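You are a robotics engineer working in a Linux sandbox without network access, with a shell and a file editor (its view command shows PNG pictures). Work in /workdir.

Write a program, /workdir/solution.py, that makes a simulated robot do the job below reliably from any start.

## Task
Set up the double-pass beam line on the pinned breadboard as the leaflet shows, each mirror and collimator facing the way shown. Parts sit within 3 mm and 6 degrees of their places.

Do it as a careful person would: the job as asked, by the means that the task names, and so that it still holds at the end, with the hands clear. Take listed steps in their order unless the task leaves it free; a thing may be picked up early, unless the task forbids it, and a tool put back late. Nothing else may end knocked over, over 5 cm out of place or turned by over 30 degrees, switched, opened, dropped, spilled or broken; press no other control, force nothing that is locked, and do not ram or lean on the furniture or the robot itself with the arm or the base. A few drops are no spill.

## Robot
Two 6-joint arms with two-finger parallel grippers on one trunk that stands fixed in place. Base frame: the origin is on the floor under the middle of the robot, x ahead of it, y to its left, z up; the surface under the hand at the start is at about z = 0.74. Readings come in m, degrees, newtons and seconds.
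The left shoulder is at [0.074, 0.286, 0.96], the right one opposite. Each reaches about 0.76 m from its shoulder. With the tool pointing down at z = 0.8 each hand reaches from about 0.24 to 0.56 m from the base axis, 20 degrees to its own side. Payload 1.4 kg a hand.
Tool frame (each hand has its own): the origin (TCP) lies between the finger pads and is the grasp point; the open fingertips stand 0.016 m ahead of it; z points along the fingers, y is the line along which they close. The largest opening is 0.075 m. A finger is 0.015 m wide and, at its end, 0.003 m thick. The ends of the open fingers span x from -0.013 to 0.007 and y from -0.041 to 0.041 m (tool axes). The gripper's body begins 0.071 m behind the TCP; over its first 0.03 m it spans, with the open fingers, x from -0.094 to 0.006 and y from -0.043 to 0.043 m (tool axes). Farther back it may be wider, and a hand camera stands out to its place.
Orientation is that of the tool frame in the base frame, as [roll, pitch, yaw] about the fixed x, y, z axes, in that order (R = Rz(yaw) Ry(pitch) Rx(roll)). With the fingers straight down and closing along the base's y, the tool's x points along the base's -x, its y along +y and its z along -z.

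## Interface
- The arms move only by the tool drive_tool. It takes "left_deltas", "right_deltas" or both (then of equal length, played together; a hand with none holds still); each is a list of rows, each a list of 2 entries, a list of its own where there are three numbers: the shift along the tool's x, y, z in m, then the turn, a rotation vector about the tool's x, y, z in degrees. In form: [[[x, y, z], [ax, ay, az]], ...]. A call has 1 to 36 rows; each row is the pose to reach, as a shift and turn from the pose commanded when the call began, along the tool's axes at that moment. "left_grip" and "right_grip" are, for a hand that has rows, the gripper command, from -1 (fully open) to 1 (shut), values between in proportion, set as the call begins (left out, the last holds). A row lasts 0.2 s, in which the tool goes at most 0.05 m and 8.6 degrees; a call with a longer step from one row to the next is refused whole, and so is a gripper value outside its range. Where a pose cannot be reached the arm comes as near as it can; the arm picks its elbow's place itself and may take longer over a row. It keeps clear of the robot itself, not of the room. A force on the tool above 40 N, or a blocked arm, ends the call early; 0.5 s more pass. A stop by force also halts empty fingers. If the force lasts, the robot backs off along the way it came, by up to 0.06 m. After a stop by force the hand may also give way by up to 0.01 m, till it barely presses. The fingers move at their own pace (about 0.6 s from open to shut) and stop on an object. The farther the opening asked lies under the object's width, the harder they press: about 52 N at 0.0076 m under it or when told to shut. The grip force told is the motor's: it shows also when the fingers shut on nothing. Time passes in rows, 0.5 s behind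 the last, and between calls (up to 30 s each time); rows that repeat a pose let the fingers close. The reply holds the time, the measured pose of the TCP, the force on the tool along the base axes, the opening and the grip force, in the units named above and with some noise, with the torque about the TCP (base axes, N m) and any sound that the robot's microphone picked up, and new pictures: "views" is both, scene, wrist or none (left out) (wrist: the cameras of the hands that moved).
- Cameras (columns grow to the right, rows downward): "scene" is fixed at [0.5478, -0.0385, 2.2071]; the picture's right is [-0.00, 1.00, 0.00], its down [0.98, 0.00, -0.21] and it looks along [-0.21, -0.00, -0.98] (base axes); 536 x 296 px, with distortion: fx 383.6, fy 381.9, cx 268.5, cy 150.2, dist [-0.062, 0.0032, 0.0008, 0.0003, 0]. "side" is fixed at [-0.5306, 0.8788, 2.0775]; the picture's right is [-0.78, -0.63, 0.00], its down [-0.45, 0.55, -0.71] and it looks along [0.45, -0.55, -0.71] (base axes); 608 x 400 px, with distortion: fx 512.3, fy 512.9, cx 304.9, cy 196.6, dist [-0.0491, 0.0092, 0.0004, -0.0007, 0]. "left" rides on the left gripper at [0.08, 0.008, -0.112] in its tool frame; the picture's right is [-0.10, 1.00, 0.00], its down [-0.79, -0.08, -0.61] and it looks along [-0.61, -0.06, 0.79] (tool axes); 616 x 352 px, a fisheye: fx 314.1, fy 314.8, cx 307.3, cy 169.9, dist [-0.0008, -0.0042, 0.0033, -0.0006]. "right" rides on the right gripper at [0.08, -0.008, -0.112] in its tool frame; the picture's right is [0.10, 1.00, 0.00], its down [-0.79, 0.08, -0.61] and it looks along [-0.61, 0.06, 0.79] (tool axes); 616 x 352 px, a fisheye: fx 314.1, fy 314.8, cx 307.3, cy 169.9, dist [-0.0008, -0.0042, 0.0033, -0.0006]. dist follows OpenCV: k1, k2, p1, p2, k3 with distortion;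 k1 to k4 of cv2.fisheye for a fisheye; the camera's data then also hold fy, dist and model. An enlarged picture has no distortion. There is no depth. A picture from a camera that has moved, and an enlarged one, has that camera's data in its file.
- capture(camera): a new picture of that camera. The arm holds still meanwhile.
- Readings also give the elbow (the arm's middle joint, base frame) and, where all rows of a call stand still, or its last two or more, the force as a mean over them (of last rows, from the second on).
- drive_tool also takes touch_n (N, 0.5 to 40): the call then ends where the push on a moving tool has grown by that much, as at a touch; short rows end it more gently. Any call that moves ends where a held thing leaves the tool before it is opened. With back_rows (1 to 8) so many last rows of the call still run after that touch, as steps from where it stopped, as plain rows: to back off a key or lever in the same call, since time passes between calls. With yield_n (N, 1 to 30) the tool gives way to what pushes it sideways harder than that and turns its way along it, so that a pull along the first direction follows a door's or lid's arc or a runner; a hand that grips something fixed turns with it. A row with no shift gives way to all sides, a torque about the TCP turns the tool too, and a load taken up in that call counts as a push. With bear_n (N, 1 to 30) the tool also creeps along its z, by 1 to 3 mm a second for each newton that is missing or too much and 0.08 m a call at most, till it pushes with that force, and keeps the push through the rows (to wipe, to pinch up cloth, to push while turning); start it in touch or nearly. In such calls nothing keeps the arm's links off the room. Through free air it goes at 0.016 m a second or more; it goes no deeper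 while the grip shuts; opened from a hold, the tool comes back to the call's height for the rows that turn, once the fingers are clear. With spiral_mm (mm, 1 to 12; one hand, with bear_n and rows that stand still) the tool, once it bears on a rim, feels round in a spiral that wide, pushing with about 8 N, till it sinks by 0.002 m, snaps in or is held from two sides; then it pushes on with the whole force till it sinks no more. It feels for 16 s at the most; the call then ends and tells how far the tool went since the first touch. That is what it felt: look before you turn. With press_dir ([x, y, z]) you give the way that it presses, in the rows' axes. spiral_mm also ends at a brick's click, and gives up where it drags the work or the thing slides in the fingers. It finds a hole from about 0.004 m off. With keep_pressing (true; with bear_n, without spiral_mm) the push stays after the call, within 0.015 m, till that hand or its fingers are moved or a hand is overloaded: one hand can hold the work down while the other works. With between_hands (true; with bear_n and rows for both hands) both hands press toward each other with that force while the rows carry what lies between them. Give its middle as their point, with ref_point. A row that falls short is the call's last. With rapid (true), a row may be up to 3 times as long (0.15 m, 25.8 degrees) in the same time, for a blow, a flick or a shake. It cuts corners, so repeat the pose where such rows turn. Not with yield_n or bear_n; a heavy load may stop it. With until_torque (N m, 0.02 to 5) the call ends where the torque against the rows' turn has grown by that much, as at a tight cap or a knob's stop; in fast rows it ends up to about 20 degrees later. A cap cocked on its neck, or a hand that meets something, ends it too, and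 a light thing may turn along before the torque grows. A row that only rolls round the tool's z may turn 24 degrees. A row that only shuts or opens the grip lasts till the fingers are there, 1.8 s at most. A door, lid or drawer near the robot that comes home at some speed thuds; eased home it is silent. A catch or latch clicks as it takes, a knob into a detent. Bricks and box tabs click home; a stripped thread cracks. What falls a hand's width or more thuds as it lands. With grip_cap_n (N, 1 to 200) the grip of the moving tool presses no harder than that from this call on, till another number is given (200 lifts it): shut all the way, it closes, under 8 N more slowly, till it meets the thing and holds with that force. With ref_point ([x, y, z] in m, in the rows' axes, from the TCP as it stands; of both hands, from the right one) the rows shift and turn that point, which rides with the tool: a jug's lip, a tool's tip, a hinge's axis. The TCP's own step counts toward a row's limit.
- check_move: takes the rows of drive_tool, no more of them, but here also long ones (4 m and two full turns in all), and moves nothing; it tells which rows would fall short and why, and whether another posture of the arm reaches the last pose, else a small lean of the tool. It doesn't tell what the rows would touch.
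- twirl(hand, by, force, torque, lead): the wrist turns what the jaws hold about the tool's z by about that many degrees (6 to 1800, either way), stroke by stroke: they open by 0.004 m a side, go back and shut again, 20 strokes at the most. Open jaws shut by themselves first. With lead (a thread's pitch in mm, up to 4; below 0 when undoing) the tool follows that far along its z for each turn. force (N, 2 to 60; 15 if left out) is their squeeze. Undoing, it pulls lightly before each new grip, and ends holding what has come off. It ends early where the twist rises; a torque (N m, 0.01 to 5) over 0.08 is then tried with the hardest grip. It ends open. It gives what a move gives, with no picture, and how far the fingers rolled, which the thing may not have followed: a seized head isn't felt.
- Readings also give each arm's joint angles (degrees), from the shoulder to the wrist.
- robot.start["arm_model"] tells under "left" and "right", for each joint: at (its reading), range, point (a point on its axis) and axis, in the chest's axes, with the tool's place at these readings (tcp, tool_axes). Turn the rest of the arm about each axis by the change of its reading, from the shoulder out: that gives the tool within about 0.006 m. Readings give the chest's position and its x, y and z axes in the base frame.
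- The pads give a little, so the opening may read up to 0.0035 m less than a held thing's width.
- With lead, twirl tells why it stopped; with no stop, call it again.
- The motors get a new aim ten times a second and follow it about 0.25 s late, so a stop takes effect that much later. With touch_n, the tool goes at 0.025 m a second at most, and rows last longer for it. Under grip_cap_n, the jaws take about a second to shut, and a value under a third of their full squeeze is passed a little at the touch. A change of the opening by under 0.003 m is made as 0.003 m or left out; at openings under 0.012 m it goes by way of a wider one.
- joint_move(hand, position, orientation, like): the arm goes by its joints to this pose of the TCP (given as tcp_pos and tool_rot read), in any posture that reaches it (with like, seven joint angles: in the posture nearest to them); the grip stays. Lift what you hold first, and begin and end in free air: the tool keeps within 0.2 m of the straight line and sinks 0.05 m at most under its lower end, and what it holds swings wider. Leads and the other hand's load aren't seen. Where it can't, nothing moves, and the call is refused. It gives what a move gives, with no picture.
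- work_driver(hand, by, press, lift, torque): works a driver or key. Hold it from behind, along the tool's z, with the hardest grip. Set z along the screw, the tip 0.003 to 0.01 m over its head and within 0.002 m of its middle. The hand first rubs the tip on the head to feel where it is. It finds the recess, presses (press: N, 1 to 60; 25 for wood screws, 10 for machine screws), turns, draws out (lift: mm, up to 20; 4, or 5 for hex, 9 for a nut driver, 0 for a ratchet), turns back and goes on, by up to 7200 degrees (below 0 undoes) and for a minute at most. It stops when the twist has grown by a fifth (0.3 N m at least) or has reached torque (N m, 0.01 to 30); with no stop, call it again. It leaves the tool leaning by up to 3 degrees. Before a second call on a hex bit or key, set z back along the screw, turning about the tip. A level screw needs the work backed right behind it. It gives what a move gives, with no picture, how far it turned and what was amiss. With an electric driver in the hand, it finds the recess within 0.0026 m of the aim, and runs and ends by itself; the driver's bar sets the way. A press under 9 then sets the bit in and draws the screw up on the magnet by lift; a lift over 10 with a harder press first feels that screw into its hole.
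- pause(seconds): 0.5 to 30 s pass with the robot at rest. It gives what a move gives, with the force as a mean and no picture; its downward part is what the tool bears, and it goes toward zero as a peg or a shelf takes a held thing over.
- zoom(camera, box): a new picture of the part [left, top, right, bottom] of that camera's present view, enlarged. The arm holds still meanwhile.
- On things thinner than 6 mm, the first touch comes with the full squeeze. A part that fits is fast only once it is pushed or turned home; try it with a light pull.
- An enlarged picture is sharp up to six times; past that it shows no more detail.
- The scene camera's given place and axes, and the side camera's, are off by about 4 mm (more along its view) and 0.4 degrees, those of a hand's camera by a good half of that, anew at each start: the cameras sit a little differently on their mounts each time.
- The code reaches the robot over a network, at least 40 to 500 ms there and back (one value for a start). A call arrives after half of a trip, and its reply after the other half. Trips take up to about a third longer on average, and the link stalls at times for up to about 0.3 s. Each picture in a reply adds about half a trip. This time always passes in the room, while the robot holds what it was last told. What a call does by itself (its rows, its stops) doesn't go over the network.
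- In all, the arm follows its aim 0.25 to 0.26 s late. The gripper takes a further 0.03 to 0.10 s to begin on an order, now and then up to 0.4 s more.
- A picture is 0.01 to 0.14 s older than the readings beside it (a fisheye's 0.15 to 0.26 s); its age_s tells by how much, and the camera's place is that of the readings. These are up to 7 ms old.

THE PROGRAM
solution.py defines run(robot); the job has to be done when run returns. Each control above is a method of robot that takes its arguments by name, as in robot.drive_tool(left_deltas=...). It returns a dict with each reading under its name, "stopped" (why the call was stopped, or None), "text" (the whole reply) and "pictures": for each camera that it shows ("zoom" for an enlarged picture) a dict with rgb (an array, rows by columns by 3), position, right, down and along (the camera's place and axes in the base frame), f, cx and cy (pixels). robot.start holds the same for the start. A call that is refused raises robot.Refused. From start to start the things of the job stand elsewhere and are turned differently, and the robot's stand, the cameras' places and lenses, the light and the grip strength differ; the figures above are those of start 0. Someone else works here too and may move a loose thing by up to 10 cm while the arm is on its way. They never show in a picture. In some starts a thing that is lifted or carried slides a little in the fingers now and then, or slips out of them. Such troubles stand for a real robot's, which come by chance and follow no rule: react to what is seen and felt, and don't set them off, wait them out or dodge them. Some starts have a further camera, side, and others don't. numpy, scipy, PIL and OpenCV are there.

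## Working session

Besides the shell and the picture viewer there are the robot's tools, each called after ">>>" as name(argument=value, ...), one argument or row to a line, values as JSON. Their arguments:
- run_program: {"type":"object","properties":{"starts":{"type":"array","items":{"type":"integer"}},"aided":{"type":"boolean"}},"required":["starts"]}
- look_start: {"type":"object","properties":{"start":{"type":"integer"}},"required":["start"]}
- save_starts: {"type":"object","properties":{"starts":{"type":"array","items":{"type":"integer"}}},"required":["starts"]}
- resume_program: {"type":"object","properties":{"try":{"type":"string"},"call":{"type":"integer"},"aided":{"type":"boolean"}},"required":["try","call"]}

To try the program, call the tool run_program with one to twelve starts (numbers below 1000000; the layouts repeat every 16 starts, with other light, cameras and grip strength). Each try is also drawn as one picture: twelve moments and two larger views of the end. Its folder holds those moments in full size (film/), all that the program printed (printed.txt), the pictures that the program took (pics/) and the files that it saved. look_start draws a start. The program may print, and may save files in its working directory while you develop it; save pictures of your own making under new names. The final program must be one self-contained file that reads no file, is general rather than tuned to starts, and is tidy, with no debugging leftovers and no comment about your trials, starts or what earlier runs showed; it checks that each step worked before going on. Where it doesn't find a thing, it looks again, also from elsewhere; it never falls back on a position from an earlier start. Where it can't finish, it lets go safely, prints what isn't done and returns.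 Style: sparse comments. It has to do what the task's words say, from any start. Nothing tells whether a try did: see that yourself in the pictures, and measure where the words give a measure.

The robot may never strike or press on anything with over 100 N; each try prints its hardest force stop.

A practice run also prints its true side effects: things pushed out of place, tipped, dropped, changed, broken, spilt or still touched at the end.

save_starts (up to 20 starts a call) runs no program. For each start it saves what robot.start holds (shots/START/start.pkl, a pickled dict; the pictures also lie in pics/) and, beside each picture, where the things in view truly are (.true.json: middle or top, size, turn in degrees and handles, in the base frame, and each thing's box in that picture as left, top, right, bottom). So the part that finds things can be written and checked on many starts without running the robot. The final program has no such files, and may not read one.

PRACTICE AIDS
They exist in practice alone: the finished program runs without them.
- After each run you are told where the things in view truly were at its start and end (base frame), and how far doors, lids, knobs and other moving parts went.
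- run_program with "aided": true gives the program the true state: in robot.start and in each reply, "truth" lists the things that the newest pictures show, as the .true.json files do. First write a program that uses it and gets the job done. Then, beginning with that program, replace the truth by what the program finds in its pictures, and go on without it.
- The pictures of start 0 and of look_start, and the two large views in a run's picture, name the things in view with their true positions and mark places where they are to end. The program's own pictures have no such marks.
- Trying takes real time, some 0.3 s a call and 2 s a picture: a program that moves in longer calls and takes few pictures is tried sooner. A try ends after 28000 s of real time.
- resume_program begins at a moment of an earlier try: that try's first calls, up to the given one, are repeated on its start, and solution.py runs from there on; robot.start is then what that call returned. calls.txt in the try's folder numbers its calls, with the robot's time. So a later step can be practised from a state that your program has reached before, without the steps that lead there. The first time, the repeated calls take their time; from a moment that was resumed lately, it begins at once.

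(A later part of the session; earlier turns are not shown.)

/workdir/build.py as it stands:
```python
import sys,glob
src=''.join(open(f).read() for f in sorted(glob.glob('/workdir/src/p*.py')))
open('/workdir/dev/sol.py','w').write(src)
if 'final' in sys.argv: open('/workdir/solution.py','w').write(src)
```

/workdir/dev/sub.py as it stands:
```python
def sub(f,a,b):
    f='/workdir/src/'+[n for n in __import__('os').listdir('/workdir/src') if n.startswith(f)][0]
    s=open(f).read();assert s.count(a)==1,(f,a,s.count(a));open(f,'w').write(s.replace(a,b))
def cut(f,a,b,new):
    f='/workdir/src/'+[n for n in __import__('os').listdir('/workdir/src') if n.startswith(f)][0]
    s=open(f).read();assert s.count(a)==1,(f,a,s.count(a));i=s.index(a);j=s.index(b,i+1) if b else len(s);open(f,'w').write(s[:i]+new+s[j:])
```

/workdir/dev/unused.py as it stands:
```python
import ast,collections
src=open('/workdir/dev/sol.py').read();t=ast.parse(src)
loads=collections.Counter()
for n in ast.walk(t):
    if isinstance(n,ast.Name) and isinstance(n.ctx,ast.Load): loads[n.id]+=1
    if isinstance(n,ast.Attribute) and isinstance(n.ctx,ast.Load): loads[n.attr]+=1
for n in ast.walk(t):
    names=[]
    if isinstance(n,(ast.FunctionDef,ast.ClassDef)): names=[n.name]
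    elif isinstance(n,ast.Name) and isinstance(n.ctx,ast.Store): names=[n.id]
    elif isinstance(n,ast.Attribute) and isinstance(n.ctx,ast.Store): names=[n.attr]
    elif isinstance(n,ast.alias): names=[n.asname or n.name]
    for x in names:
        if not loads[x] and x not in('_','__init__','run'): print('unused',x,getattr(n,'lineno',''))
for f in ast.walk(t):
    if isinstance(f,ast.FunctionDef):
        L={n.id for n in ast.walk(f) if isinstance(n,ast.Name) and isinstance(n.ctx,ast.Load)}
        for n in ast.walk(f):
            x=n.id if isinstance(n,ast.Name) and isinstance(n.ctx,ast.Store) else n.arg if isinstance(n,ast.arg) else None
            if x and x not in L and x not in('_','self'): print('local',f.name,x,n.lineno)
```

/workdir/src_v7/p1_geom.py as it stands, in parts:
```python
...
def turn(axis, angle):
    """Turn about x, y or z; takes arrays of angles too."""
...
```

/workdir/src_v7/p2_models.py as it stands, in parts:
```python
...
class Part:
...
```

```bash
cd /workdir; cat src/p7*.py
```

```text
    def overlook(self, arm, q, point):
        """Joint angles above these from which a point shows well."""
        best = None
        for nod in range(0, 40, 3):
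            look = q + (0, 0, 0, nod, 0, 0)
            look = arm.above(look, self.bench.hover(arm.tool(look)))
            if nod and (arm.room(look) < 6 or self.bench.gap(arm, look[None], hand_points(60))[0] < 5):
                break
            best, seen = look, apply(inv(arm.tool(look) @ arm.eye), point)
            if -seen[1] < 0.3 * seen[2]:
                break
        return best

    def sight(self, view, part, slack, with_slot=None):
        """The best sighting of a part near its known pose, whichever way it faces."""
        def attempt(T, *sigmas):
            doubt = level_doubt(T, slack, slack, *sigmas, 2 * slack)
            return Sighting(view, part.name, T, doubt, slack, covers, with_slot)

        covers = [c for c in self.bench.covers(part) if not with_slot or norm((c[1] - part.T)[:2, 3]) > 10]
        ways = [part] if part.kind.twofold else [part, Part(part.name, part.T @ turn('z', 180))]
        found = []
        for way in ways:
            level = likelier(attempt(way.settled, 0.6, 0.2, 0.2), attempt(way.settled, 3, 0.3, 0.3))
            found.append(likelier(level, attempt(way.T, 3, 2, 2)))
        return max(found, key=lambda sighting: sighting.score + sighting.facing)

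    def locate(self, view, part):
        """Tells how far a loose part is from where it was thought, None if it is hidden. If gone, it is struck off."""
        bench, best = self.bench, self.sight(view, part, 4, part.with_slot)
        if best.score < 0.6:
            if best.hidden:
                return None
            names = sorted({other.name for other in bench.parts if other.station is None} | set(bench.missing()))
            stances = {name: bench.stances(name, part.middle, name == part.name and part.rest) for name in names}
            for found in recognise(view, part.middle, stances, bench.covers(part))[:1]:
                best = likelier(best, found)
        if best.score < 0.43 or best.name != part.name:
            bench.strike_off(part)
            bench.add(Part(best.name, best.T, best.score), 0.55)
            raise Trouble(f'the {part.name} is not where it was seen')
        change = untwist(inv(part.T) @ best.T)
        part.T, part.score = best.T, max(best.score, part.score)
        bench.note_slot(part)
        return max(norm(change[:3]), norm(change[3:]))

    def approach(self, carry):
        """Poises the open fingers just over the part and tells how far; None if the carry no longer suits it."""
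        arm, part, bench = carry.arm, carry.part, self.bench
        spare = bench.spare(arm, part, part.T, carry.grasp, carry.width, carry.skew)
        self.travel(arm, self.overlook(arm, arm.solve(carry.target)[0], part.middle), carry.width + spare)
        arm.jump(arm.command)
        for look in range(4):
            change = self.locate(arm.look(280, part.middle), part) or 0
            if change > 12 or bench.spare(arm, part, part.T, carry.grasp, carry.width, carry.skew, 1.5) < spare:
                return None
            top = max(apply(part.T, part.kind.body.corners)[:, 2].max() + 5, 48)
            over = top - apply(carry.target, hand_points(round(arm.opening)))[:, 2].min()
            if look and change < 3.5:
                return over
            if look:
                arm.rise(bench.hover(arm.tool()))
            arm.lower(arm.above(arm.solve(carry.target)[0], over), bench.hover(carry.target) - over)

    def pick(self, carry):
        """Takes the part up; False if the carry has to be planned anew."""
        arm, part = carry.arm, carry.part
        if (over := self.approach(carry)) is None:
            self.lift(arm)
            return False
        opening, spot = arm.opening, carry.target[:3, 3]
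        there = arm.home_in((0, 0, 0), spot + (0, 0, over), (0.5, 0.4, 0.4))
        if there:
            arm.reach((0, 0, 0), spot)
        if not there or not arm.home_in((0, 0, 0), spot, (0.2, 0.3, 0.3)):
            raise Trouble(f'the fingers did not get round the {part.name}')
        arm.grip(0)
        if not arm.holds(carry.width):
            arm.grip(opening)
            raise Trouble(f'the {part.name} was not gripped squarely')
        arm.load = Load(part, inv(arm.tool()) @ turned(part.T, carry.skew), carry.grasp, carry.width)
        self.lift(arm)
        return True

    def lift(self, arm):
        arm.rise(self.bench.hover(arm.tool(), arm.load_points))

    def sight_load(self, arm):
        """Sees how the load sits in the fingers, and returns the view."""
        load, part, tool = arm.load, arm.load.part, arm.tool()
        if not arm.holds(load.width):
            raise Trouble(f'the {part.name} has slipped')
        view, covers = arm.look(280, apply(tool @ load.hold, (0, 0, 10))), self.bench.covers(part)
        seen, kind, lead = (view.bare(), HELD[part.name], 0.15) if part.name in HELD else (view, None, 0.05)
        doubt = level_doubt(load.anchor, 0.7, 0.7, 0.7, 0.5, 0.25, 0.4)
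        best = firm = Sighting(seen, part.name, tool @ load.anchor, doubt, 3, covers, kind)
        moved = norm(apply(inv(tool @ load.anchor), firm.T[:3, 3])) > 2.2
        poor = firm.score < (0.5 if kind else load.score - 0.1)
        if (moved or poor) and not (kind and firm.T[2, 3] < POST_HEIGHT + 6):
            doubt = level_doubt(load.hold, 5, 1.5, 5, 1.5, 8, 1.5)
            for x, z, angle in sorted(product((0, -6, 6), (0, -5, 5, 10), (0, -10, 10)), key=norm):
                start = tool @ shift(x, 0, z) @ turn('y', angle) @ load.hold
                slid = Sighting(seen, part.name, start, doubt, 3, covers, kind)
                slide = untwist(inv(tool) @ slid.T @ inv(load.anchor))
                if norm(slide[:3]) < 13 and norm(slide[3:]) < 16:
                    best = likelier(best, slid, lead if best is firm else 0.03)
                if best.score > max(load.score - 0.04, 0.64):
                    break
        if best.score > 0.45:
            load.hold, load.score = inv(tool) @ best.T, max(best.score, 0.6)
            if moved or best is not firm:
                load.anchor = load.hold
        part.T = tool @ load.hold
        return view

    def sight_goal(self, arm, goal):
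        """Looks at the load and the board; tells by what the arm's pose has to be corrected."""
        part, view = arm.load.part, self.sight_load(arm)
        self.sight_board(arm, view)
        correction = view.camera @ inv(arm.tool() @ arm.eye)
        for holder, slot in self.bench.slots():
            if norm(slot[:3, 3] - goal[:3, 3]) < 5:
                doubt = level_doubt(holder.T, 0.6, 0.6, 0.1, 0.1, 0.1, 1)
                sighting = Sighting(view, holder.name, holder.T, doubt, 1.5, self.bench.covers(holder))
                if sighting.score > 0.45:
                    correction = holder.T @ inv(sighting.T) @ correction
        part.T = correction @ arm.tool() @ arm.load.hold
        return correction

    def spare(self, arm, goal):
        load = arm.load
        return self.bench.spare(arm, load.part, goal, inv(load.hold), load.width, 0, 2.5)

    def seat(self, arm, goal):
        """Lines the load up just over the pins or the slot, and lets it down until it is home."""
        load, bench = arm.load, self.bench
        entry = POST_HEIGHT if load.part.name in HOLDER_OF else PIN_HEIGHT
        # The camera judges least well along its view, so further tries vary the aim that way.
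        along = unit((goal @ inv(load.hold))[:3, 0] * (1, 1, 0))
        variations, error, correction = [0, 0, 1.2, -1.2, 2.2, -2.2], 0.5 * along, np.eye(4)
        for attempt in range(9):
            wanted = shift(*(error + variations[0] * along + (0, 0, entry))) @ goal
            q = arm.swung(arm.solve(inv(correction) @ wanted @ inv(load.hold))[0], 6, load.foot)
            arm.lower(q, bench.hover(arm.tool(q), load.points), load.foot)
            for look in range(4):
                correction = self.sight_goal(arm, goal)
                aim = inv(correction) @ wanted
                there = arm.steer(arm.q, load.foot, aim[:3, 3])
                askew = untwist(inv(aim) @ arm.tool(there) @ load.hold)[3:]
                if max(norm(askew[:2]) / 2.5, abs(askew[2]) / 1.5) > 1 + attempt / 6:
                    break
                if look and (abs(there - arm.q)[3:5] < 0.2 + 0.03 * look).all():
                    if self.press(arm, goal, aim[:3, 3], entry):
                        return
                    variations.append(variations.pop(0))
                    # Resting on top, the load shows by its height how far off it is seen along the view.
                    excess = load.part.T[2, 3] - goal[2, 3] - entry
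                    if abs(excess) < 2:
                        ray = unit((arm.tool() @ arm.eye)[:3, 3] - apply(arm.tool(), load.foot))
                        error = 0.3 * along + ray * np.clip(0.8 * excess / max(ray[2], 0.2), -2.5, 2.5)
                    break
                arm.home_in(load.foot, aim[:3, 3], (0.35, 0.12, 0.14), 6)
            self.lift(arm)
            if not self.spare(arm, goal):
                break
        load.jammed = True
        raise Trouble(f'the {load.part.name} did not go home')

    def press(self, arm, goal, mouth, entry):
        """Swings the load into the mouth by the shoulder alone, then shakes it home."""
        def depth():
            return mouth[2] - apply(arm.tool(), foot)[2]

        foot = arm.load.foot
        arm.glide(np.linspace(arm.q, arm.swung(arm.q, depth() - 7, foot), 13)[1:])
        for _ in range(3):
            if (before := depth()) > entry - 1:
                break
            arm.shake(foot, mouth - (0, 0, entry if before > 6 else before), 6)
            if depth() < max(before + 2, 4):
                break
        arm.send([arm.eased()] * 2)
        self.sight_goal(arm, goal)
        off = untwist(inv(goal) @ arm.load.part.T)
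        return norm(off[:2]) < (5 if off[2] < 2 else 3) and off[2] < entry / 2 and norm(off[3:]) < 6

    def put(self, arm, goal):
        """Carries the load over and sets it down."""
        load, bench = arm.load, self.bench
        T = goal @ inv(load.hold)
        self.travel(arm, arm.above(arm.solve(T)[0], bench.hover(T, load.points)))
        self.sight_load(arm)
        if not self.spare(arm, goal):
            raise Trouble(f'the {load.part.name} has shifted too much in the fingers')
        if on_board(goal[:3, 3]):
            self.seat(arm, goal)
        else:
            self.set_down(arm, goal)
        self.let_go(arm, goal)

    def set_down(self, arm, goal):
        T = shift(z=-3) @ goal @ inv(arm.load.hold)
        arm.lower(arm.solve(T)[0], self.bench.hover(T, arm.load.points), arm.load.foot)

    def let_go(self, arm, goal):
        arm.grip(arm.load.width + np.clip(self.spare(arm, goal), 8, 12))
        arm.load.part.T, arm.load = Part(arm.load.part.name, goal).settled, None
        self.lift(arm)

    def put_aside(self, arm):
        """Sets the load down on a free spot, upright if the hand can do that."""
        load, bench, kind = arm.load, self.bench, arm.load.part.kind
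        for rest in range(len(kind.rests)):
            spots, costs = bench.free_spots(load.part, rest)
            costs[load.jammed & (spots[:, 2, 3] > 0) & (rest == 0)] = np.inf
            spots = spots @ kind.release(rest, inv(load.hold))
            costs += norm(spots[:, :3, 3] - arm.tool()[:3, 3]) / 600 + bench.strain(arm, spots @ inv(load.hold))
            for k in np.argsort(costs)[:150]:
                if np.isfinite(costs[k]) and self.spare(arm, spots[k]):
                    return self.put(arm, spots[k])
        self.travel(arm, arm.above(arm.solve(load.source @ inv(load.hold))[0], CRUISE))
        self.set_down(arm, load.source)
        self.let_go(arm, load.source)

    def recover(self, arm):
        """Gets the hand up and empty."""
        if arm.load and not arm.holds(arm.load.width):
            self.bench.parts.remove(arm.load.part)
            arm.load = None
        self.lift(arm)
        if arm.stopped:
            arm.jump(arm.q)
        if arm.load:
            self.put_aside(arm)

    def attempt(self, step, *arguments):
        """Takes a step and tells whether it went through; if not, the hand is brought back to a safe state."""
        for tries in range(5):
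            try:
                self.recover(self.active) if tries else step(*arguments)
                return not tries
            except Trouble as trouble:
                print(trouble)
        raise Trouble(f'the {self.active.name} arm cannot get clear')

    def sight_seat(self, view, part, station):
        """A sighting of a part near its station and, if it sits there, its pose by the plan."""
        sighting = self.sight(view, part, 2)
        goal = min(self.bench.goals(station), key=lambda goal: norm(untwist(inv(goal) @ sighting.T)[3:]))
        if norm(untwist(inv(goal) @ sighting.T)[3:]) < 20:
            seated = Sighting(view, part.name, goal, spread(0.4, 0.4, 0.3, 0.3, 0.3, 0.5), 1.5, self.bench.covers(part))
            sighting = sighting if is_home(sighting.T, goal) else likelier(seated, sighting, 0.1)
        return sighting, goal if is_home(sighting.T, goal) else None

    def judge(self, view, part, station):
        """Notes whether a part sits at its station; False if the view does not show it well."""
        sighting, home = self.sight_seat(view, part, station)
        if sighting.score < 0.45:
            return False
        part.T, part.station, part.score = (sighting.T, None, sighting.score) if home is None else (home, station, 1)
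        return True

    def confirm(self, part, station, view=None):
        """Checks that a part sits at its station, from further sides if need be."""
        shown = False
        for yaw in (None, 0, -40, 40):
            if yaw is not None or not view:
                view = self.look_at(part.middle, 210, 280, yaw or 0)
            if view:
                self.sight_board(self.active, view)
                shown |= self.judge(view, part, station)
            if shown and (part.station is not None or yaw is not None):
                return
        self.bench.parts.remove(part)

    def perform(self, carry):
        arm, part = carry.arm, carry.part
        if self.pick(carry):
            self.put(arm, carry.goal)
            if carry.station is not None:
                self.travel(arm, self.overlook(arm, arm.above(arm.q, -30), part.middle))
                self.confirm(part, carry.station, arm.look(280, part.middle))

    def inspect(self):
        """Checks once more all parts that have been set."""
        bench = self.bench
        unchecked = [part for station in range(len(STATIONS)) if (part := bench.seated(station))]
        while unchecked:
            first = unchecked.pop(0)
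            view = self.look_at(first.middle, 230, 280)
            self.confirm(first, first.station, view)
            for part in list(unchecked):
                if view and view.shows(apply(part.T, part.kind.body.corners)).all():
                    sighting, home = self.sight_seat(view, part, part.station)
                    if sighting.score > 0.55 and home is not None:
                        unchecked.remove(part)

    def prepare(self):
        self.find_board()
        for arm in self.arms:
            self.calibrate(arm)
        self.find_leaflet()

    def work(self):
        bench = self.bench
        for _ in range(4):
            self.attempt(self.survey)
            for _ in range(45):
                if not (carry := bench.next_carry()):
                    break
                carry.part.carries += 1
                if not self.attempt(self.perform, carry):
                    carry.part.failures.append((carry.arm, carry.grasp))
                if carry.part not in bench.parts:
                    self.attempt(self.survey, carry.part.middle)
            if self.attempt(self.inspect) and not bench.undone():
                return
            self.verify_all(np.inf)

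    def finish(self):
        """Lets go, takes the hands away and tells what is not done."""
        arm = self.active
        if arm and arm.load:
            with suppress(Trouble):
                lowest = min(apply(arm.tool(), arm.load.points), key=lambda point: point[2])
                arm.rise(ground(lowest) - lowest[2])
            with suppress(Trouble):
                self.let_go(arm, arm.tool() @ arm.load.hold)
        with suppress(Trouble):
            self.park()
        for name, T in self.bench.undone():
            print(f'not done: the {name} at x {T[0, 3]:.0f}, y {T[1, 3]:.0f} mm on the breadboard')


def run(robot):
    job = Job(robot)
    try:
        job.prepare()
        job.work()
    except Trouble as trouble:
        print(trouble)
    job.finish()
```

```bash
cd /workdir; export OMP_NUM_THREADS=1 OPENBLAS_NUM_THREADS=1; cat > /tmp/e.py <<'E'
import sys;sys.path.insert(0,'/workdir/dev')
from sub import *
sub('p7',"ways = [part] if part.kind.twofold else [part, Part(part.name, part.T @ turn('z', 180))]","ways = [part] if part.kind.twofold or part.rest else [part, Part(part.name, part.T @ turn('z', 180))]")
E
python3 /tmp/e.py; cp solution.py dev/wrapper.py; python3 build.py final; awk 'length>120{print FILENAME": "FNR}' solution.py; python3 dev/unused.py; python3 -c "import solution"; wc solution.py; cat dev/wrapper.py; ls runs | tail -30
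```

```text
 1978 12376 99267 solution.py
import sys; sys.path.insert(0,'/workdir/dev')
from drive import run
025_start70
025_start71
025_start72
025_start73
025_start74
025_start75
026_start76
026_start77
026_start78
026_start79
026_start80
026_start81
026_start82
026_start85
026_start86
026_start88
026_start90
026_start91
027_start100
027_start101
027_start102
027_start103
027_start104
027_start105
027_start106
027_start107
027_start96
027_start97
027_start98
027_start99
```

>>> run_program(
  starts=[112,113,114,115,116,117,118,119,120,121,122,123],
)

```text
start 112: the program ran to its end; ended at 1668 s after 687 calls; force stops 0; side effects: none; picture: runs/028_start112/film.png
truly, at the start (base frame, m): input collimator middle [0.378, 0.308, 0.763], turned 151.0 degrees; isolator middle [0.306, 0.056, 0.762], turned -73.0 degrees; splitter block middle [0.293, 0.169, 0.762], turned 0.0 degrees; modulator middle [0.245, -0.396, 0.766], turned -67.0 degrees; iris mount middle [0.57, 0.077, 0.767], turned -5.0 degrees; end mirror middle [0.472, 0.277, 0.763], turned -162.0 degrees; folding mirror middle [0.329, -0.214, 0.763], turned 61.0 degrees; shutter block middle [0.235, -0.036, 0.763], turned -138.0 degrees; output collimator middle [0.319, -0.357, 0.763], turned 174.0 degrees; slotted holder middle [0.385, 0.176, 0.757], turned -15.0 degrees; slotted holder middle [0.467, 0.196, 0.757], turned -153.0 degrees; slotted holder middle [0.246, 0.275, 0.757], turned -73.0 degrees; slotted holder middle [0.277, -0.095, 0.757], turned 80.0 degrees; half-wave plate middle [0.489, -0.374, 0.77], turned -90.0 degrees; framed lens middle [0.489, -0.326, 0.77], turned -90.0 degrees; quarter-wave plate middle [0.417, -0.326, 0.77], turned -90.0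 degrees
truly, at the end (base frame, m): input collimator middle [0.501, 0.112, 0.775], turned -90.0 degrees; isolator middle [0.501, 0.066, 0.774], turned -90.0 degrees; splitter block middle [0.501, -0.018, 0.774], turned -90.0 degrees; modulator middle [0.501, -0.06, 0.778], turned -90.0 degrees; iris mount middle [0.501, -0.186, 0.779], turned 90.0 degrees; end mirror middle [0.501, -0.23, 0.775], turned -90.0 degrees; folding mirror middle [0.415, -0.014, 0.775], turned -90.0 degrees; shutter block middle [0.415, -0.144, 0.775], turned 90.0 degrees; output collimator middle [0.415, -0.232, 0.775], turned 90.0 degrees; slotted holder middle [0.501, 0.024, 0.769], turned -90.0 degrees; slotted holder middle [0.415, -0.081, 0.769], turned -90.0 degrees; slotted holder middle [0.501, -0.144, 0.769], turned -90.0 degrees; slotted holder middle [0.501, -0.102, 0.769], turned 90.0 degrees; half-wave plate middle [0.501, 0.024, 0.784], turned -90.0 degrees; framed lens middle [0.501, -0.103, 0.784], turned -90.0 degrees; quarter-wave plate middle [0.5, -0.144, 0.784], turned -90.0 degrees
the fingers did not get round the iris

start 113: the program ran to its end; ended at 1847 s after 794 calls; force stops 0; side effects: none; picture: runs/028_start113/film.png
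truly, at the start (base frame, m): input collimator middle [0.622, -0.057, 0.763], turned 20.0 degrees; isolator middle [0.279, -0.2, 0.762], turned -14.0 degrees; splitter block middle [0.373, 0.127, 0.762], turned 130.0 degrees; modulator middle [0.352, -0.053, 0.766], turned -179.0 degrees; iris mount middle [0.374, 0.223, 0.767], turned -165.0 degrees; end mirror middle [0.306, 0.242, 0.763], turned 8.0 degrees; folding mirror middle [0.356, -0.242, 0.763], turned 139.0 degrees; shutter block middle [0.439, 0.302, 0.763], turned -132.0 degrees; output collimator middle [0.273, -0.125, 0.763], turned -130.0 degrees; slotted holder middle [0.608, 0.256, 0.757], turned -152.0 degrees; slotted holder middle [0.372, 0.416, 0.757], turned 58.0 degrees; slotted holder middle [0.532, 0.307, 0.757], turned 48.0 degrees; slotted holder middle [0.36, 0.046, 0.757], turned 27.0 degrees; half-wave plate middle [0.539, -0.274, 0.77], turned -90.0 degrees; framed lens middle [0.539, -0.226, 0.77], turned -90.0 degrees; quarter-wave plate middle [0.467, -0.226, 0.77], turned -90.0 degrees
truly, at the end (base frame, m): input collimator middle [0.551, 0.212, 0.775], turned -90.0 degrees; isolator middle [0.551, 0.166, 0.774], turned 90.0 degrees; splitter block middle [0.551, 0.082, 0.774], turned 90.0 degrees; modulator middle [0.551, 0.04, 0.778], turned -91.0 degrees; iris mount middle [0.551, -0.086, 0.779], turned -90.0 degrees; end mirror middle [0.551, -0.13, 0.775], turned -90.0 degrees; folding mirror middle [0.465, 0.086, 0.775], turned -90.0 degrees; shutter block middle [0.465, -0.044, 0.775], turned -89.0 degrees; output collimator middle [0.465, -0.132, 0.775], turned 90.0 degrees; slotted holder middle [0.551, -0.002, 0.769], turned -90.0 degrees; slotted holder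 middle [0.465, 0.019, 0.769], turned -90.0 degrees; slotted holder middle [0.551, -0.044, 0.769], turned 90.0 degrees; slotted holder middle [0.551, 0.124, 0.769], turned 90.0 degrees; half-wave plate middle [0.551, 0.124, 0.784], turned -90.0 degrees; framed lens middle [0.551, -0.002, 0.784], turned -89.0 degrees; quarter-wave plate middle [0.552, -0.044, 0.784], turned -90.0 degrees
the left arm was stopped: stopped in row 8 (left hand): the held thing left the tool; the commanded pose is now the measured one
the left arm was stopped: stopped in row 9 (left hand): the held thing left the tool; the commanded pose is now the measured one
the output collimator is not where it was seen

start 114: the program ran to its end; ended at 2086 s after 758 calls; force stops 0; side effects: none; picture: runs/028_start114/film.png
truly, at the start (base frame, m): input collimator middle [0.701, 0.263, 0.763], turned -1.0 degrees; isolator middle [0.389, -0.033, 0.762], turned -32.0 degrees; splitter block middle [0.335, 0.171, 0.762], turned -156.0 degrees; modulator middle [0.396, -0.355, 0.766], turned 106.0 degrees; iris mount middle [0.356, 0.036, 0.767], turned -77.0 degrees; end mirror middle [0.436, 0.296, 0.763], turned 135.0 degrees; folding mirror middle [0.32, -0.217, 0.763], turned -137.0 degrees; shutter block middle [0.36, -0.136, 0.763], turned -42.0 degrees; output collimator middle [0.419, -0.243, 0.763], turned -153.0 degrees; slotted holder middle [0.446, 0.065, 0.757], turned -56.0 degrees; slotted holder middle [0.419, 0.217, 0.757], turned 58.0 degrees; slotted holder middle [0.4, 0.143, 0.757], turned 11.0 degrees; slotted holder middle [0.534, 0.336, 0.757], turned -2.0 degrees; half-wave plate middle [0.589, -0.324, 0.77], turned -90.0 degrees; framed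 lens middle [0.589, -0.276, 0.77], turned -90.0 degrees; quarter-wave plate middle [0.517, -0.276, 0.77], turned -90.0 degrees
truly, at the end (base frame, m): input collimator middle [0.601, 0.162, 0.775], turned -90.0 degrees; isolator middle [0.601, 0.116, 0.774], turned 90.0 degrees; splitter block middle [0.601, 0.032, 0.774], turned -91.0 degrees; modulator middle [0.601, -0.01, 0.778], turned 90.0 degrees; iris mount middle [0.601, -0.136, 0.779], turned -90.0 degrees; end mirror middle [0.601, -0.18, 0.775], turned -90.0 degrees; folding mirror middle [0.515, 0.036, 0.775], turned -90.0 degrees; shutter block middle [0.515, -0.094, 0.775], turned -90.0 degrees; output collimator middle [0.515, -0.182, 0.775], turned 91.0 degrees; slotted holder middle [0.601, -0.052, 0.769], turned -90.0 degrees; slotted holder middle [0.515, -0.031, 0.769], turned 90.0 degrees; slotted holder middle [0.601, -0.094, 0.769], turned -90.0 degrees; slotted holder middle [0.601, 0.074, 0.769], turned -90.0 degrees; half-wave plate middle [0.601, 0.074, 0.784], turned -90.0 degrees; framed lens middle [0.601, -0.052, 0.784], turned -90.0 degrees; quarter-wave plate middle [0.601, -0.094, 0.784], turned -90.0 degrees
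the isolator is not where it was seen

start 115: the program ran to its end; ended at 1774 s after 728 calls; force stops 0; side effects: none; picture: runs/028_start115/film.png
truly, at the start (base frame, m): input collimator middle [0.578, 0.104, 0.763], turned -88.0 degrees; isolator middle [0.296, -0.358, 0.762], turned 41.0 degrees; splitter block middle [0.236, -0.145, 0.762], turned 149.0 degrees; modulator middle [0.313, -0.178, 0.766], turned 106.0 degrees; iris mount middle [0.254, 0.004, 0.767], turned 126.0 degrees; end mirror middle [0.476, 0.129, 0.763], turned 75.0 degrees; folding mirror middle [0.257, -0.427, 0.763], turned 74.0 degrees; shutter block middle [0.311, 0.173, 0.763], turned 178.0 degrees; output collimator middle [0.291, -0.275, 0.763], turned -143.0 degrees; slotted holder middle [0.559, -0.217, 0.757], turned 175.0 degrees; slotted holder middle [0.478, 0.205, 0.757], turned -112.0 degrees; slotted holder middle [0.331, 0.076, 0.757], turned -101.0 degrees; slotted holder middle [0.371, 0.168, 0.757], turned -4.0 degrees; half-wave plate middle [0.489, -0.424, 0.77], turned -90.0 degrees; framed lens middle [0.489, -0.376, 0.77], turned -90.0 degrees; quarter-wave plate middle [0.417, -0.376, 0.77], turned -90.0 degrees
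truly, at the end (base frame, m): input collimator middle [0.501, 0.062, 0.775], turned -90.0 degrees; isolator middle [0.501, 0.016, 0.774], turned 90.0 degrees; splitter block middle [0.501, -0.068, 0.774], turned 90.0 degrees; modulator middle [0.501, -0.11, 0.778], turned 90.0 degrees; iris mount middle [0.501, -0.236, 0.779], turned 90.0 degrees; end mirror middle [0.501, -0.28, 0.775], turned -90.0 degrees; folding mirror middle [0.415, -0.064, 0.775], turned -90.0 degrees; shutter block middle [0.415, -0.194, 0.775], turned 90.0 degrees; output collimator middle [0.415, -0.282, 0.775], turned 90.0 degrees; slotted holder middle [0.501, -0.152, 0.769], turned 90.0 degrees; slotted holder middle [0.415, -0.131, 0.769], turned 90.0 degrees; slotted holder middle [0.501, -0.194, 0.769], turned -90.0 degrees; slotted holder middle [0.501, -0.026, 0.769], turned 90.0 degrees; half-wave plate middle [0.501, -0.026, 0.784], turned -90.0 degrees; framed lens middle [0.501, -0.152, 0.784], turned -90.0 degrees; quarter-wave plate middle [0.501, -0.195, 0.784], turned -90.0 degrees
the right arm was stopped: stopped in row 10 (right hand): the held thing left the tool; the commanded pose is now the measured one

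start 116: the program ran to its end; ended at 1532 s after 652 calls; force stops 0; side effects: none; picture: runs/028_start116/film.png
truly, at the start (base frame, m): input collimator middle [0.36, 0.251, 0.763], turned -177.0 degrees; isolator middle [0.292, -0.12, 0.762], turned 152.0 degrees; splitter block middle [0.39, 0.172, 0.762], turned -126.0 degrees; modulator middle [0.623, -0.367, 0.766], turned 179.0 degrees; iris mount middle [0.363, -0.169, 0.767], turned 13.0 degrees; end mirror middle [0.32, 0.078, 0.763], turned -104.0 degrees; folding mirror middle [0.296, -0.262, 0.763], turned 49.0 degrees; shutter block middle [0.545, 0.271, 0.763], turned -19.0 degrees; output collimator middle [0.296, -0.374, 0.763], turned -63.0 degrees; slotted holder middle [0.477, 0.268, 0.757], turned -124.0 degrees; slotted holder middle [0.295, 0.282, 0.757], turned 98.0 degrees; slotted holder middle [0.693, 0.166, 0.757], turned 136.0 degrees; slotted holder middle [0.348, -0.021, 0.757], turned -128.0 degrees; half-wave plate middle [0.539, -0.374, 0.77], turned -90.0 degrees; framed lens middle [0.539, -0.326, 0.77], turned -90.0 degrees; quarter-wave plate middle [0.467, -0.326, 0.77], turned -90.0 degrees
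truly, at the end (base frame, m): input collimator middle [0.551, 0.112, 0.775], turned -90.0 degrees; isolator middle [0.551, 0.066, 0.774], turned -91.0 degrees; splitter block middle [0.551, -0.018, 0.774], turned -90.0 degrees; modulator middle [0.551, -0.06, 0.778], turned -90.0 degrees; iris mount middle [0.551, -0.186, 0.779], turned -89.0 degrees; end mirror middle [0.551, -0.23, 0.775], turned -90.0 degrees; folding mirror middle [0.465, -0.014, 0.775], turned -90.0 degrees; shutter block middle [0.465, -0.144, 0.775], turned -90.0 degrees; output collimator middle [0.465, -0.232, 0.775], turned 90.0 degrees; slotted holder middle [0.551, 0.024, 0.769], turned -90.0 degrees; slotted holder middle [0.551, -0.144, 0.769], turned 90.0 degrees; slotted holder middle [0.465, -0.081, 0.769], turned 90.0 degrees; slotted holder middle [0.551, -0.102, 0.769], turned -90.0 degrees; half-wave plate middle [0.551, 0.024, 0.784], turned -90.0 degrees; framed lens middle [0.551, -0.102, 0.784], turned -90.0 degrees; quarter-wave plate middle [0.551, -0.144, 0.784], turned -90.0 degrees

start 117: the program ran to its end; ended at 1814 s after 754 calls; force stops 0; side effects: none; picture: runs/028_start117/film.png
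truly, at the start (base frame, m): input collimator middle [0.643, 0.183, 0.763], turned 134.0 degrees; isolator middle [0.377, -0.109, 0.762], turned 100.0 degrees; splitter block middle [0.327, 0.025, 0.762], turned -112.0 degrees; modulator middle [0.327, -0.26, 0.766], turned 127.0 degrees; iris mount middle [0.585, 0.245, 0.767], turned 93.0 degrees; end mirror middle [0.471, 0.204, 0.763], turned 105.0 degrees; folding mirror middle [0.434, -0.333, 0.763], turned -36.0 degrees; shutter block middle [0.396, 0.21, 0.763], turned -27.0 degrees; output collimator middle [0.406, -0.172, 0.763], turned 120.0 degrees; slotted holder middle [0.558, 0.183, 0.757], turned 89.0 degrees; slotted holder middle [0.751, 0.181, 0.757], turned 60.0 degrees; slotted holder middle [0.39, 0.298, 0.757], turned 88.0 degrees; slotted holder middle [0.412, -0.021, 0.757], turned -137.0 degrees; half-wave plate middle [0.589, -0.374, 0.77], turned -90.0 degrees; framed lens middle [0.589, -0.326, 0.77], turned -90.0 degrees; quarter-wave plate middle [0.517, -0.326, 0.77], turned -90.0 degrees
truly, at the end (base frame, m): input collimator middle [0.601, 0.112, 0.775], turned -90.0 degrees; isolator middle [0.601, 0.066, 0.774], turned 90.0 degrees; splitter block middle [0.601, -0.018, 0.774], turned -90.0 degrees; modulator middle [0.601, -0.06, 0.778], turned 90.0 degrees; iris mount middle [0.601, -0.186, 0.779], turned -90.0 degrees; end mirror middle [0.601, -0.23, 0.775], turned -89.0 degrees; folding mirror middle [0.515, -0.014, 0.775], turned -90.0 degrees; shutter block middle [0.515, -0.144, 0.775], turned -90.0 degrees; output collimator middle [0.515, -0.232, 0.775], turned 90.0 degrees; slotted holder middle [0.601, 0.024, 0.769], turned 90.0 degrees; slotted holder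 middle [0.601, -0.102, 0.769], turned -90.0 degrees; slotted holder middle [0.515, -0.081, 0.769], turned 90.0 degrees; slotted holder middle [0.601, -0.144, 0.769], turned 90.0 degrees; half-wave plate middle [0.601, 0.024, 0.784], turned -90.0 degrees; framed lens middle [0.601, -0.102, 0.784], turned -90.0 degrees; quarter-wave plate middle [0.601, -0.144, 0.784], turned -90.0 degrees
the holder has shifted too much in the fingers

start 118: the program ran to its end; ended at 1693 s after 757 calls; force stops 0; side effects: none; picture: runs/028_start118/film.png
truly, at the start (base frame, m): input collimator middle [0.468, -0.06, 0.763], turned -131.0 degrees; isolator middle [0.727, 0.093, 0.762], turned 106.0 degrees; splitter block middle [0.388, -0.1, 0.762], turned -108.0 degrees; modulator middle [0.396, -0.279, 0.766], turned -36.0 degrees; iris mount middle [0.406, 0.078, 0.767], turned 79.0 degrees; end mirror middle [0.496, 0.187, 0.763], turned -175.0 degrees; folding mirror middle [0.482, -0.375, 0.763], turned -132.0 degrees; shutter block middle [0.572, 0.195, 0.763], turned 110.0 degrees; output collimator middle [0.477, -0.148, 0.763], turned -129.0 degrees; slotted holder middle [0.473, 0.05, 0.757], turned -158.0 degrees; slotted holder middle [0.461, 0.274, 0.757], turned -116.0 degrees; slotted holder middle [0.666, 0.173, 0.757], turned -104.0 degrees; slotted holder middle [0.393, -0.186, 0.757], turned 93.0 degrees; half-wave plate middle [0.639, -0.374, 0.77], turned -90.0 degrees; framed lens middle [0.639, -0.326, 0.77], turned -90.0 degrees; quarter-wave plate middle [0.567, -0.326, 0.77], turned -90.0 degrees
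truly, at the end (base frame, m): input collimator middle [0.651, 0.112, 0.775], turned -90.0 degrees; isolator middle [0.651, 0.066, 0.774], turned 90.0 degrees; splitter block middle [0.651, -0.018, 0.774], turned -89.0 degrees; modulator middle [0.651, -0.06, 0.778], turned -90.0 degrees; iris mount middle [0.651, -0.186, 0.779], turned 90.0 degrees; end mirror middle [0.651, -0.23, 0.775], turned -90.0 degrees; folding mirror middle [0.565, -0.014, 0.775], turned -90.0 degrees; shutter block middle [0.565, -0.144, 0.775], turned 90.0 degrees; output collimator middle [0.565, -0.232, 0.775], turned 90.0 degrees; slotted holder middle [0.651, -0.102, 0.769], turned 90.0 degrees; slotted holder middle [0.651, 0.024, 0.769], turned -90.0 degrees; slotted holder middle [0.565, -0.081, 0.769], turned -90.0 degrees; slotted holder middle [0.651, -0.144, 0.769], turned 90.0 degrees; half-wave plate middle [0.651, 0.024, 0.784], turned -90.0 degrees; framed lens middle [0.651, -0.102, 0.784], turned -90.0 degrees; quarter-wave plate middle [0.651, -0.145, 0.784], turned -90.0 degrees
the holder is not where it was seen

start 119: the program ran to its end; ended at 1560 s after 631 calls; force stops 0; side effects: none; picture: runs/028_start119/film.png
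truly, at the start (base frame, m): input collimator middle [0.486, 0.159, 0.763], turned -172.0 degrees; isolator middle [0.266, -0.239, 0.762], turned -114.0 degrees; splitter block middle [0.401, 0.23, 0.762], turned 118.0 degrees; modulator middle [0.584, -0.324, 0.766], turned -148.0 degrees; iris mount middle [0.271, 0.034, 0.767], turned 38.0 degrees; end mirror middle [0.381, 0.143, 0.763], turned 63.0 degrees; folding mirror middle [0.246, -0.413, 0.763], turned -160.0 degrees; shutter block middle [0.229, 0.166, 0.763], turned -13.0 degrees; output collimator middle [0.316, -0.152, 0.763], turned -30.0 degrees; slotted holder middle [0.286, -0.037, 0.757], turned 82.0 degrees; slotted holder middle [0.325, 0.258, 0.757], turned 49.0 degrees; slotted holder middle [0.556, 0.223, 0.757], turned -137.0 degrees; slotted holder middle [0.289, -0.315, 0.757], turned 42.0 degrees; half-wave plate middle [0.489, -0.424, 0.77], turned -90.0 degrees; framed lens middle [0.489, -0.376, 0.77], turned -90.0 degrees; quarter-wave plate middle [0.417, -0.376, 0.77], turned -90.0 degrees
truly, at the end (base frame, m): input collimator middle [0.501, 0.062, 0.775], turned -90.0 degrees; isolator middle [0.501, 0.016, 0.774], turned -90.0 degrees; splitter block middle [0.501, -0.068, 0.774], turned 90.0 degrees; modulator middle [0.501, -0.11, 0.778], turned -90.0 degrees; iris mount middle [0.501, -0.236, 0.779], turned -90.0 degrees; end mirror middle [0.501, -0.28, 0.775], turned -90.0 degrees; folding mirror middle [0.415, -0.064, 0.775], turned -90.0 degrees; shutter block middle [0.415, -0.194, 0.775], turned 90.0 degrees; output collimator middle [0.415, -0.282, 0.775], turned 90.0 degrees; slotted holder middle [0.501, -0.194, 0.769], turned 90.0 degrees; slotted holder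 middle [0.415, -0.131, 0.769], turned -90.0 degrees; slotted holder middle [0.501, -0.026, 0.769], turned -90.0 degrees; slotted holder middle [0.501, -0.152, 0.769], turned 90.0 degrees; half-wave plate middle [0.501, -0.026, 0.784], turned -90.0 degrees; framed lens middle [0.501, -0.152, 0.784], turned -90.0 degrees; quarter-wave plate middle [0.501, -0.193, 0.784], turned -90.0 degrees

start 120: the program ran to its end; ended at 1738 s after 774 calls; force stops 0; side effects: none; picture: runs/028_start120/film.png
truly, at the start (base frame, m): input collimator middle [0.518, 0.397, 0.763], turned 83.0 degrees; isolator middle [0.439, 0.04, 0.762], turned -175.0 degrees; splitter block middle [0.326, 0.149, 0.762], turned -39.0 degrees; modulator middle [0.431, 0.19, 0.766], turned 63.0 degrees; iris mount middle [0.36, -0.086, 0.767], turned 162.0 degrees; end mirror middle [0.376, 0.33, 0.763], turned 90.0 degrees; folding mirror middle [0.657, -0.193, 0.763], turned -145.0 degrees; shutter block middle [0.357, 0.059, 0.763], turned 71.0 degrees; output collimator middle [0.678, -0.096, 0.763], turned -23.0 degrees; slotted holder middle [0.618, 0.31, 0.757], turned -84.0 degrees; slotted holder middle [0.504, 0.318, 0.757], turned -168.0 degrees; slotted holder middle [0.648, 0.38, 0.757], turned 46.0 degrees; slotted holder middle [0.444, 0.269, 0.757], turned 89.0 degrees; half-wave plate middle [0.589, -0.274, 0.77], turned -90.0 degrees; framed lens middle [0.589, -0.226, 0.77], turned -90.0 degrees; quarter-wave plate middle [0.517, -0.226, 0.77], turned -90.0 degrees
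truly, at the end (base frame, m): input collimator middle [0.601, 0.212, 0.775], turned -90.0 degrees; isolator middle [0.601, 0.166, 0.774], turned -90.0 degrees; splitter block middle [0.601, 0.082, 0.774], turned -91.0 degrees; modulator middle [0.601, 0.04, 0.778], turned 90.0 degrees; iris mount middle [0.601, -0.086, 0.779], turned 90.0 degrees; end mirror middle [0.601, -0.13, 0.775], turned -91.0 degrees; folding mirror middle [0.515, 0.086, 0.775], turned -90.0 degrees; shutter block middle [0.515, -0.044, 0.775], turned 90.0 degrees; output collimator middle [0.515, -0.132, 0.775], turned 90.0 degrees; slotted holder middle [0.601, -0.002, 0.769], turned -90.0 degrees; slotted holder middle [0.601, 0.124, 0.769], turned -90.0 degrees; slotted holder middle [0.515, 0.019, 0.769], turned -90.0 degrees; slotted holder middle [0.601, -0.044, 0.769], turned 90.0 degrees; half-wave plate middle [0.601, 0.124, 0.784], turned -90.0 degrees; framed lens middle [0.601, -0.002, 0.784], turned -90.0 degrees; quarter-wave plate middle [0.601, -0.044, 0.784], turned -90.0 degrees
the right arm was stopped: stopped in row 10 (right hand): the held thing left the tool; the commanded pose is now the measured one

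start 121: the program ran to its end; ended at 1705 s after 716 calls; force stops 0; side effects: none; picture: runs/028_start121/film.png
truly, at the start (base frame, m): input collimator middle [0.765, 0.21, 0.763], turned 162.0 degrees; isolator middle [0.377, 0.077, 0.762], turned 84.0 degrees; splitter block middle [0.341, 0.196, 0.762], turned 39.0 degrees; modulator middle [0.681, -0.37, 0.766], turned 16.0 degrees; iris mount middle [0.38, -0.14, 0.767], turned -64.0 degrees; end mirror middle [0.499, 0.183, 0.763], turned 169.0 degrees; folding mirror middle [0.407, -0.373, 0.763], turned -156.0 degrees; shutter block middle [0.424, -0.08, 0.763], turned 69.0 degrees; output collimator middle [0.373, -0.296, 0.763], turned 62.0 degrees; slotted holder middle [0.456, 0.278, 0.757], turned 37.0 degrees; slotted holder middle [0.362, 0.282, 0.757], turned -123.0 degrees; slotted holder middle [0.586, 0.286, 0.757], turned -23.0 degrees; slotted holder middle [0.383, -0.225, 0.757], turned 140.0 degrees; half-wave plate middle [0.589, -0.374, 0.77], turned -90.0 degrees; framed lens middle [0.589, -0.326, 0.77], turned -90.0 degrees; quarter-wave plate middle [0.517, -0.326, 0.77], turned -90.0 degrees
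truly, at the end (base frame, m): input collimator middle [0.601, 0.112, 0.775], turned -90.0 degrees; isolator middle [0.601, 0.066, 0.774], turned 90.0 degrees; splitter block middle [0.601, -0.018, 0.774], turned 90.0 degrees; modulator middle [0.601, -0.06, 0.778], turned 90.0 degrees; iris mount middle [0.601, -0.186, 0.779], turned -90.0 degrees; end mirror middle [0.601, -0.23, 0.775], turned -90.0 degrees; folding mirror middle [0.515, -0.014, 0.775], turned -90.0 degrees; shutter block middle [0.515, -0.144, 0.775], turned 90.0 degrees; output collimator middle [0.515, -0.232, 0.775], turned 90.0 degrees; slotted holder middle [0.601, 0.024, 0.769], turned 90.0 degrees; slotted holder middle [0.601, -0.102, 0.769], turned 90.0 degrees; slotted holder middle [0.515, -0.081, 0.769], turned -90.0 degrees; slotted holder middle [0.601, -0.144, 0.769], turned 90.0 degrees; half-wave plate middle [0.601, 0.024, 0.784], turned -90.0 degrees; framed lens middle [0.601, -0.102, 0.784], turned -90.0 degrees; quarter-wave plate middle [0.601, -0.145, 0.784], turned -90.0 degrees
the holder is not where it was seen

start 122: the program ran to its end; ended at 1936 s after 769 calls; force stops 0; side effects: none; picture: runs/028_start122/film.png
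truly, at the start (base frame, m): input collimator middle [0.245, 0.052, 0.763], turned -92.0 degrees; isolator middle [0.215, -0.268, 0.762], turned 12.0 degrees; splitter block middle [0.293, 0.319, 0.762], turned 129.0 degrees; modulator middle [0.28, -0.033, 0.766], turned -164.0 degrees; iris mount middle [0.199, 0.184, 0.767], turned -101.0 degrees; end mirror middle [0.541, 0.28, 0.763], turned 121.0 degrees; folding mirror middle [0.529, -0.24, 0.763], turned 62.0 degrees; shutter block middle [0.216, 0.374, 0.763], turned 126.0 degrees; output collimator middle [0.263, -0.151, 0.763], turned -134.0 degrees; slotted holder middle [0.265, 0.248, 0.757], turned 70.0 degrees; slotted holder middle [0.376, 0.301, 0.757], turned -62.0 degrees; slotted holder middle [0.466, 0.367, 0.757], turned -134.0 degrees; slotted holder middle [0.536, -0.028, 0.757], turned -55.0 degrees; half-wave plate middle [0.439, -0.274, 0.77], turned -90.0 degrees; framed lens middle [0.439, -0.226, 0.77], turned -90.0 degrees; quarter-wave plate middle [0.367, -0.226, 0.77], turned -90.0 degrees
truly, at the end (base frame, m): input collimator middle [0.451, 0.212, 0.775], turned -90.0 degrees; isolator middle [0.451, 0.166, 0.774], turned 90.0 degrees; splitter block middle [0.451, 0.082, 0.774], turned 90.0 degrees; modulator middle [0.451, 0.04, 0.778], turned -90.0 degrees; iris mount middle [0.451, -0.086, 0.779], turned 90.0 degrees; end mirror middle [0.451, -0.13, 0.775], turned -90.0 degrees; folding mirror middle [0.365, 0.086, 0.775], turned -90.0 degrees; shutter block middle [0.365, -0.044, 0.775], turned 90.0 degrees; output collimator middle [0.365, -0.132, 0.775], turned 90.0 degrees; slotted holder middle [0.365, 0.019, 0.769], turned 90.0 degrees; slotted holder middle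 [0.451, -0.002, 0.769], turned -90.0 degrees; slotted holder middle [0.451, 0.124, 0.769], turned -90.0 degrees; slotted holder middle [0.451, -0.044, 0.769], turned -90.0 degrees; half-wave plate middle [0.451, 0.124, 0.784], turned -90.0 degrees; framed lens middle [0.451, -0.003, 0.784], turned -90.0 degrees; quarter-wave plate middle [0.451, -0.044, 0.784], turned -90.0 degrees
the left arm was stopped: stopped in row 7 (left hand): the held thing left the tool; the commanded pose is now the measured one
the iris did not go home

start 123: the program ran to its end; ended at 1778 s after 764 calls; force stops 0; side effects: none; picture: runs/028_start123/film.png
truly, at the start (base frame, m): input collimator middle [0.502, 0.361, 0.763], turned -19.0 degrees; isolator middle [0.626, 0.193, 0.762], turned 40.0 degrees; splitter block middle [0.358, 0.287, 0.762], turned 154.0 degrees; modulator middle [0.336, -0.102, 0.766], turned 59.0 degrees; iris mount middle [0.308, 0.179, 0.767], turned 3.0 degrees; end mirror middle [0.414, 0.384, 0.763], turned 22.0 degrees; folding mirror middle [0.308, -0.027, 0.763], turned -59.0 degrees; shutter block middle [0.336, 0.364, 0.763], turned -124.0 degrees; output collimator middle [0.367, 0.081, 0.763], turned 75.0 degrees; slotted holder middle [0.338, 0.445, 0.757], turned 164.0 degrees; slotted holder middle [0.382, 0.147, 0.757], turned -62.0 degrees; slotted holder middle [0.536, 0.421, 0.757], turned -89.0 degrees; slotted holder middle [0.368, 0.212, 0.757], turned 94.0 degrees; half-wave plate middle [0.539, -0.224, 0.77], turned -90.0 degrees; framed lens middle [0.539, -0.176, 0.77], turned -90.0 degrees; quarter-wave plate middle [0.467, -0.176, 0.77], turned -90.0 degrees
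truly, at the end (base frame, m): input collimator middle [0.551, 0.262, 0.775], turned -90.0 degrees; isolator middle [0.551, 0.216, 0.774], turned 90.0 degrees; splitter block middle [0.551, 0.132, 0.774], turned 90.0 degrees; modulator middle [0.551, 0.09, 0.778], turned 90.0 degrees; iris mount middle [0.551, -0.036, 0.779], turned -90.0 degrees; end mirror middle [0.551, -0.08, 0.775], turned -90.0 degrees; folding mirror middle [0.465, 0.136, 0.775], turned -90.0 degrees; shutter block middle [0.465, 0.006, 0.775], turned -90.0 degrees; output collimator middle [0.465, -0.082, 0.775], turned 90.0 degrees; slotted holder middle [0.465, 0.069, 0.769], turned 90.0 degrees; slotted holder middle [0.551, 0.174, 0.769], turned -91.0 degrees; slotted holder middle [0.551, 0.006, 0.769], turned -90.0 degrees; slotted holder middle [0.551, 0.048, 0.769], turned 90.0 degrees; half-wave plate middle [0.551, 0.174, 0.784], turned -91.0 degrees; framed lens middle [0.552, 0.048, 0.784], turned -90.0 degrees; quarter-wave plate middle [0.551, 0.006, 0.784], turned -90.0 degrees
the holder is not where it was seen
```

```bash
cd /workdir; ls runs/028_start112 runs/028_start112/film; ls runs/028_start112/pics | tail -3; cat runs/028_start*/printed.txt | grep -c "not done"; cmp solution.py dev/sol.py && echo same; cp solution.py dev/solution_run028.py
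```

```text
runs/028_start112:
calls.txt
film
film.png
pics
printed.txt
solution.py

runs/028_start112/film:
00_0s.png
01_50s.png
02_100s.png
03_188s.png
04_275s.png
05_392s.png
06_562s.png
07_779s.png
08_1016s.png
09_1255s.png
10_1466s.png
11_1668s.png
740_zoom.png
744_zoom.json
744_zoom.png
0
same
```

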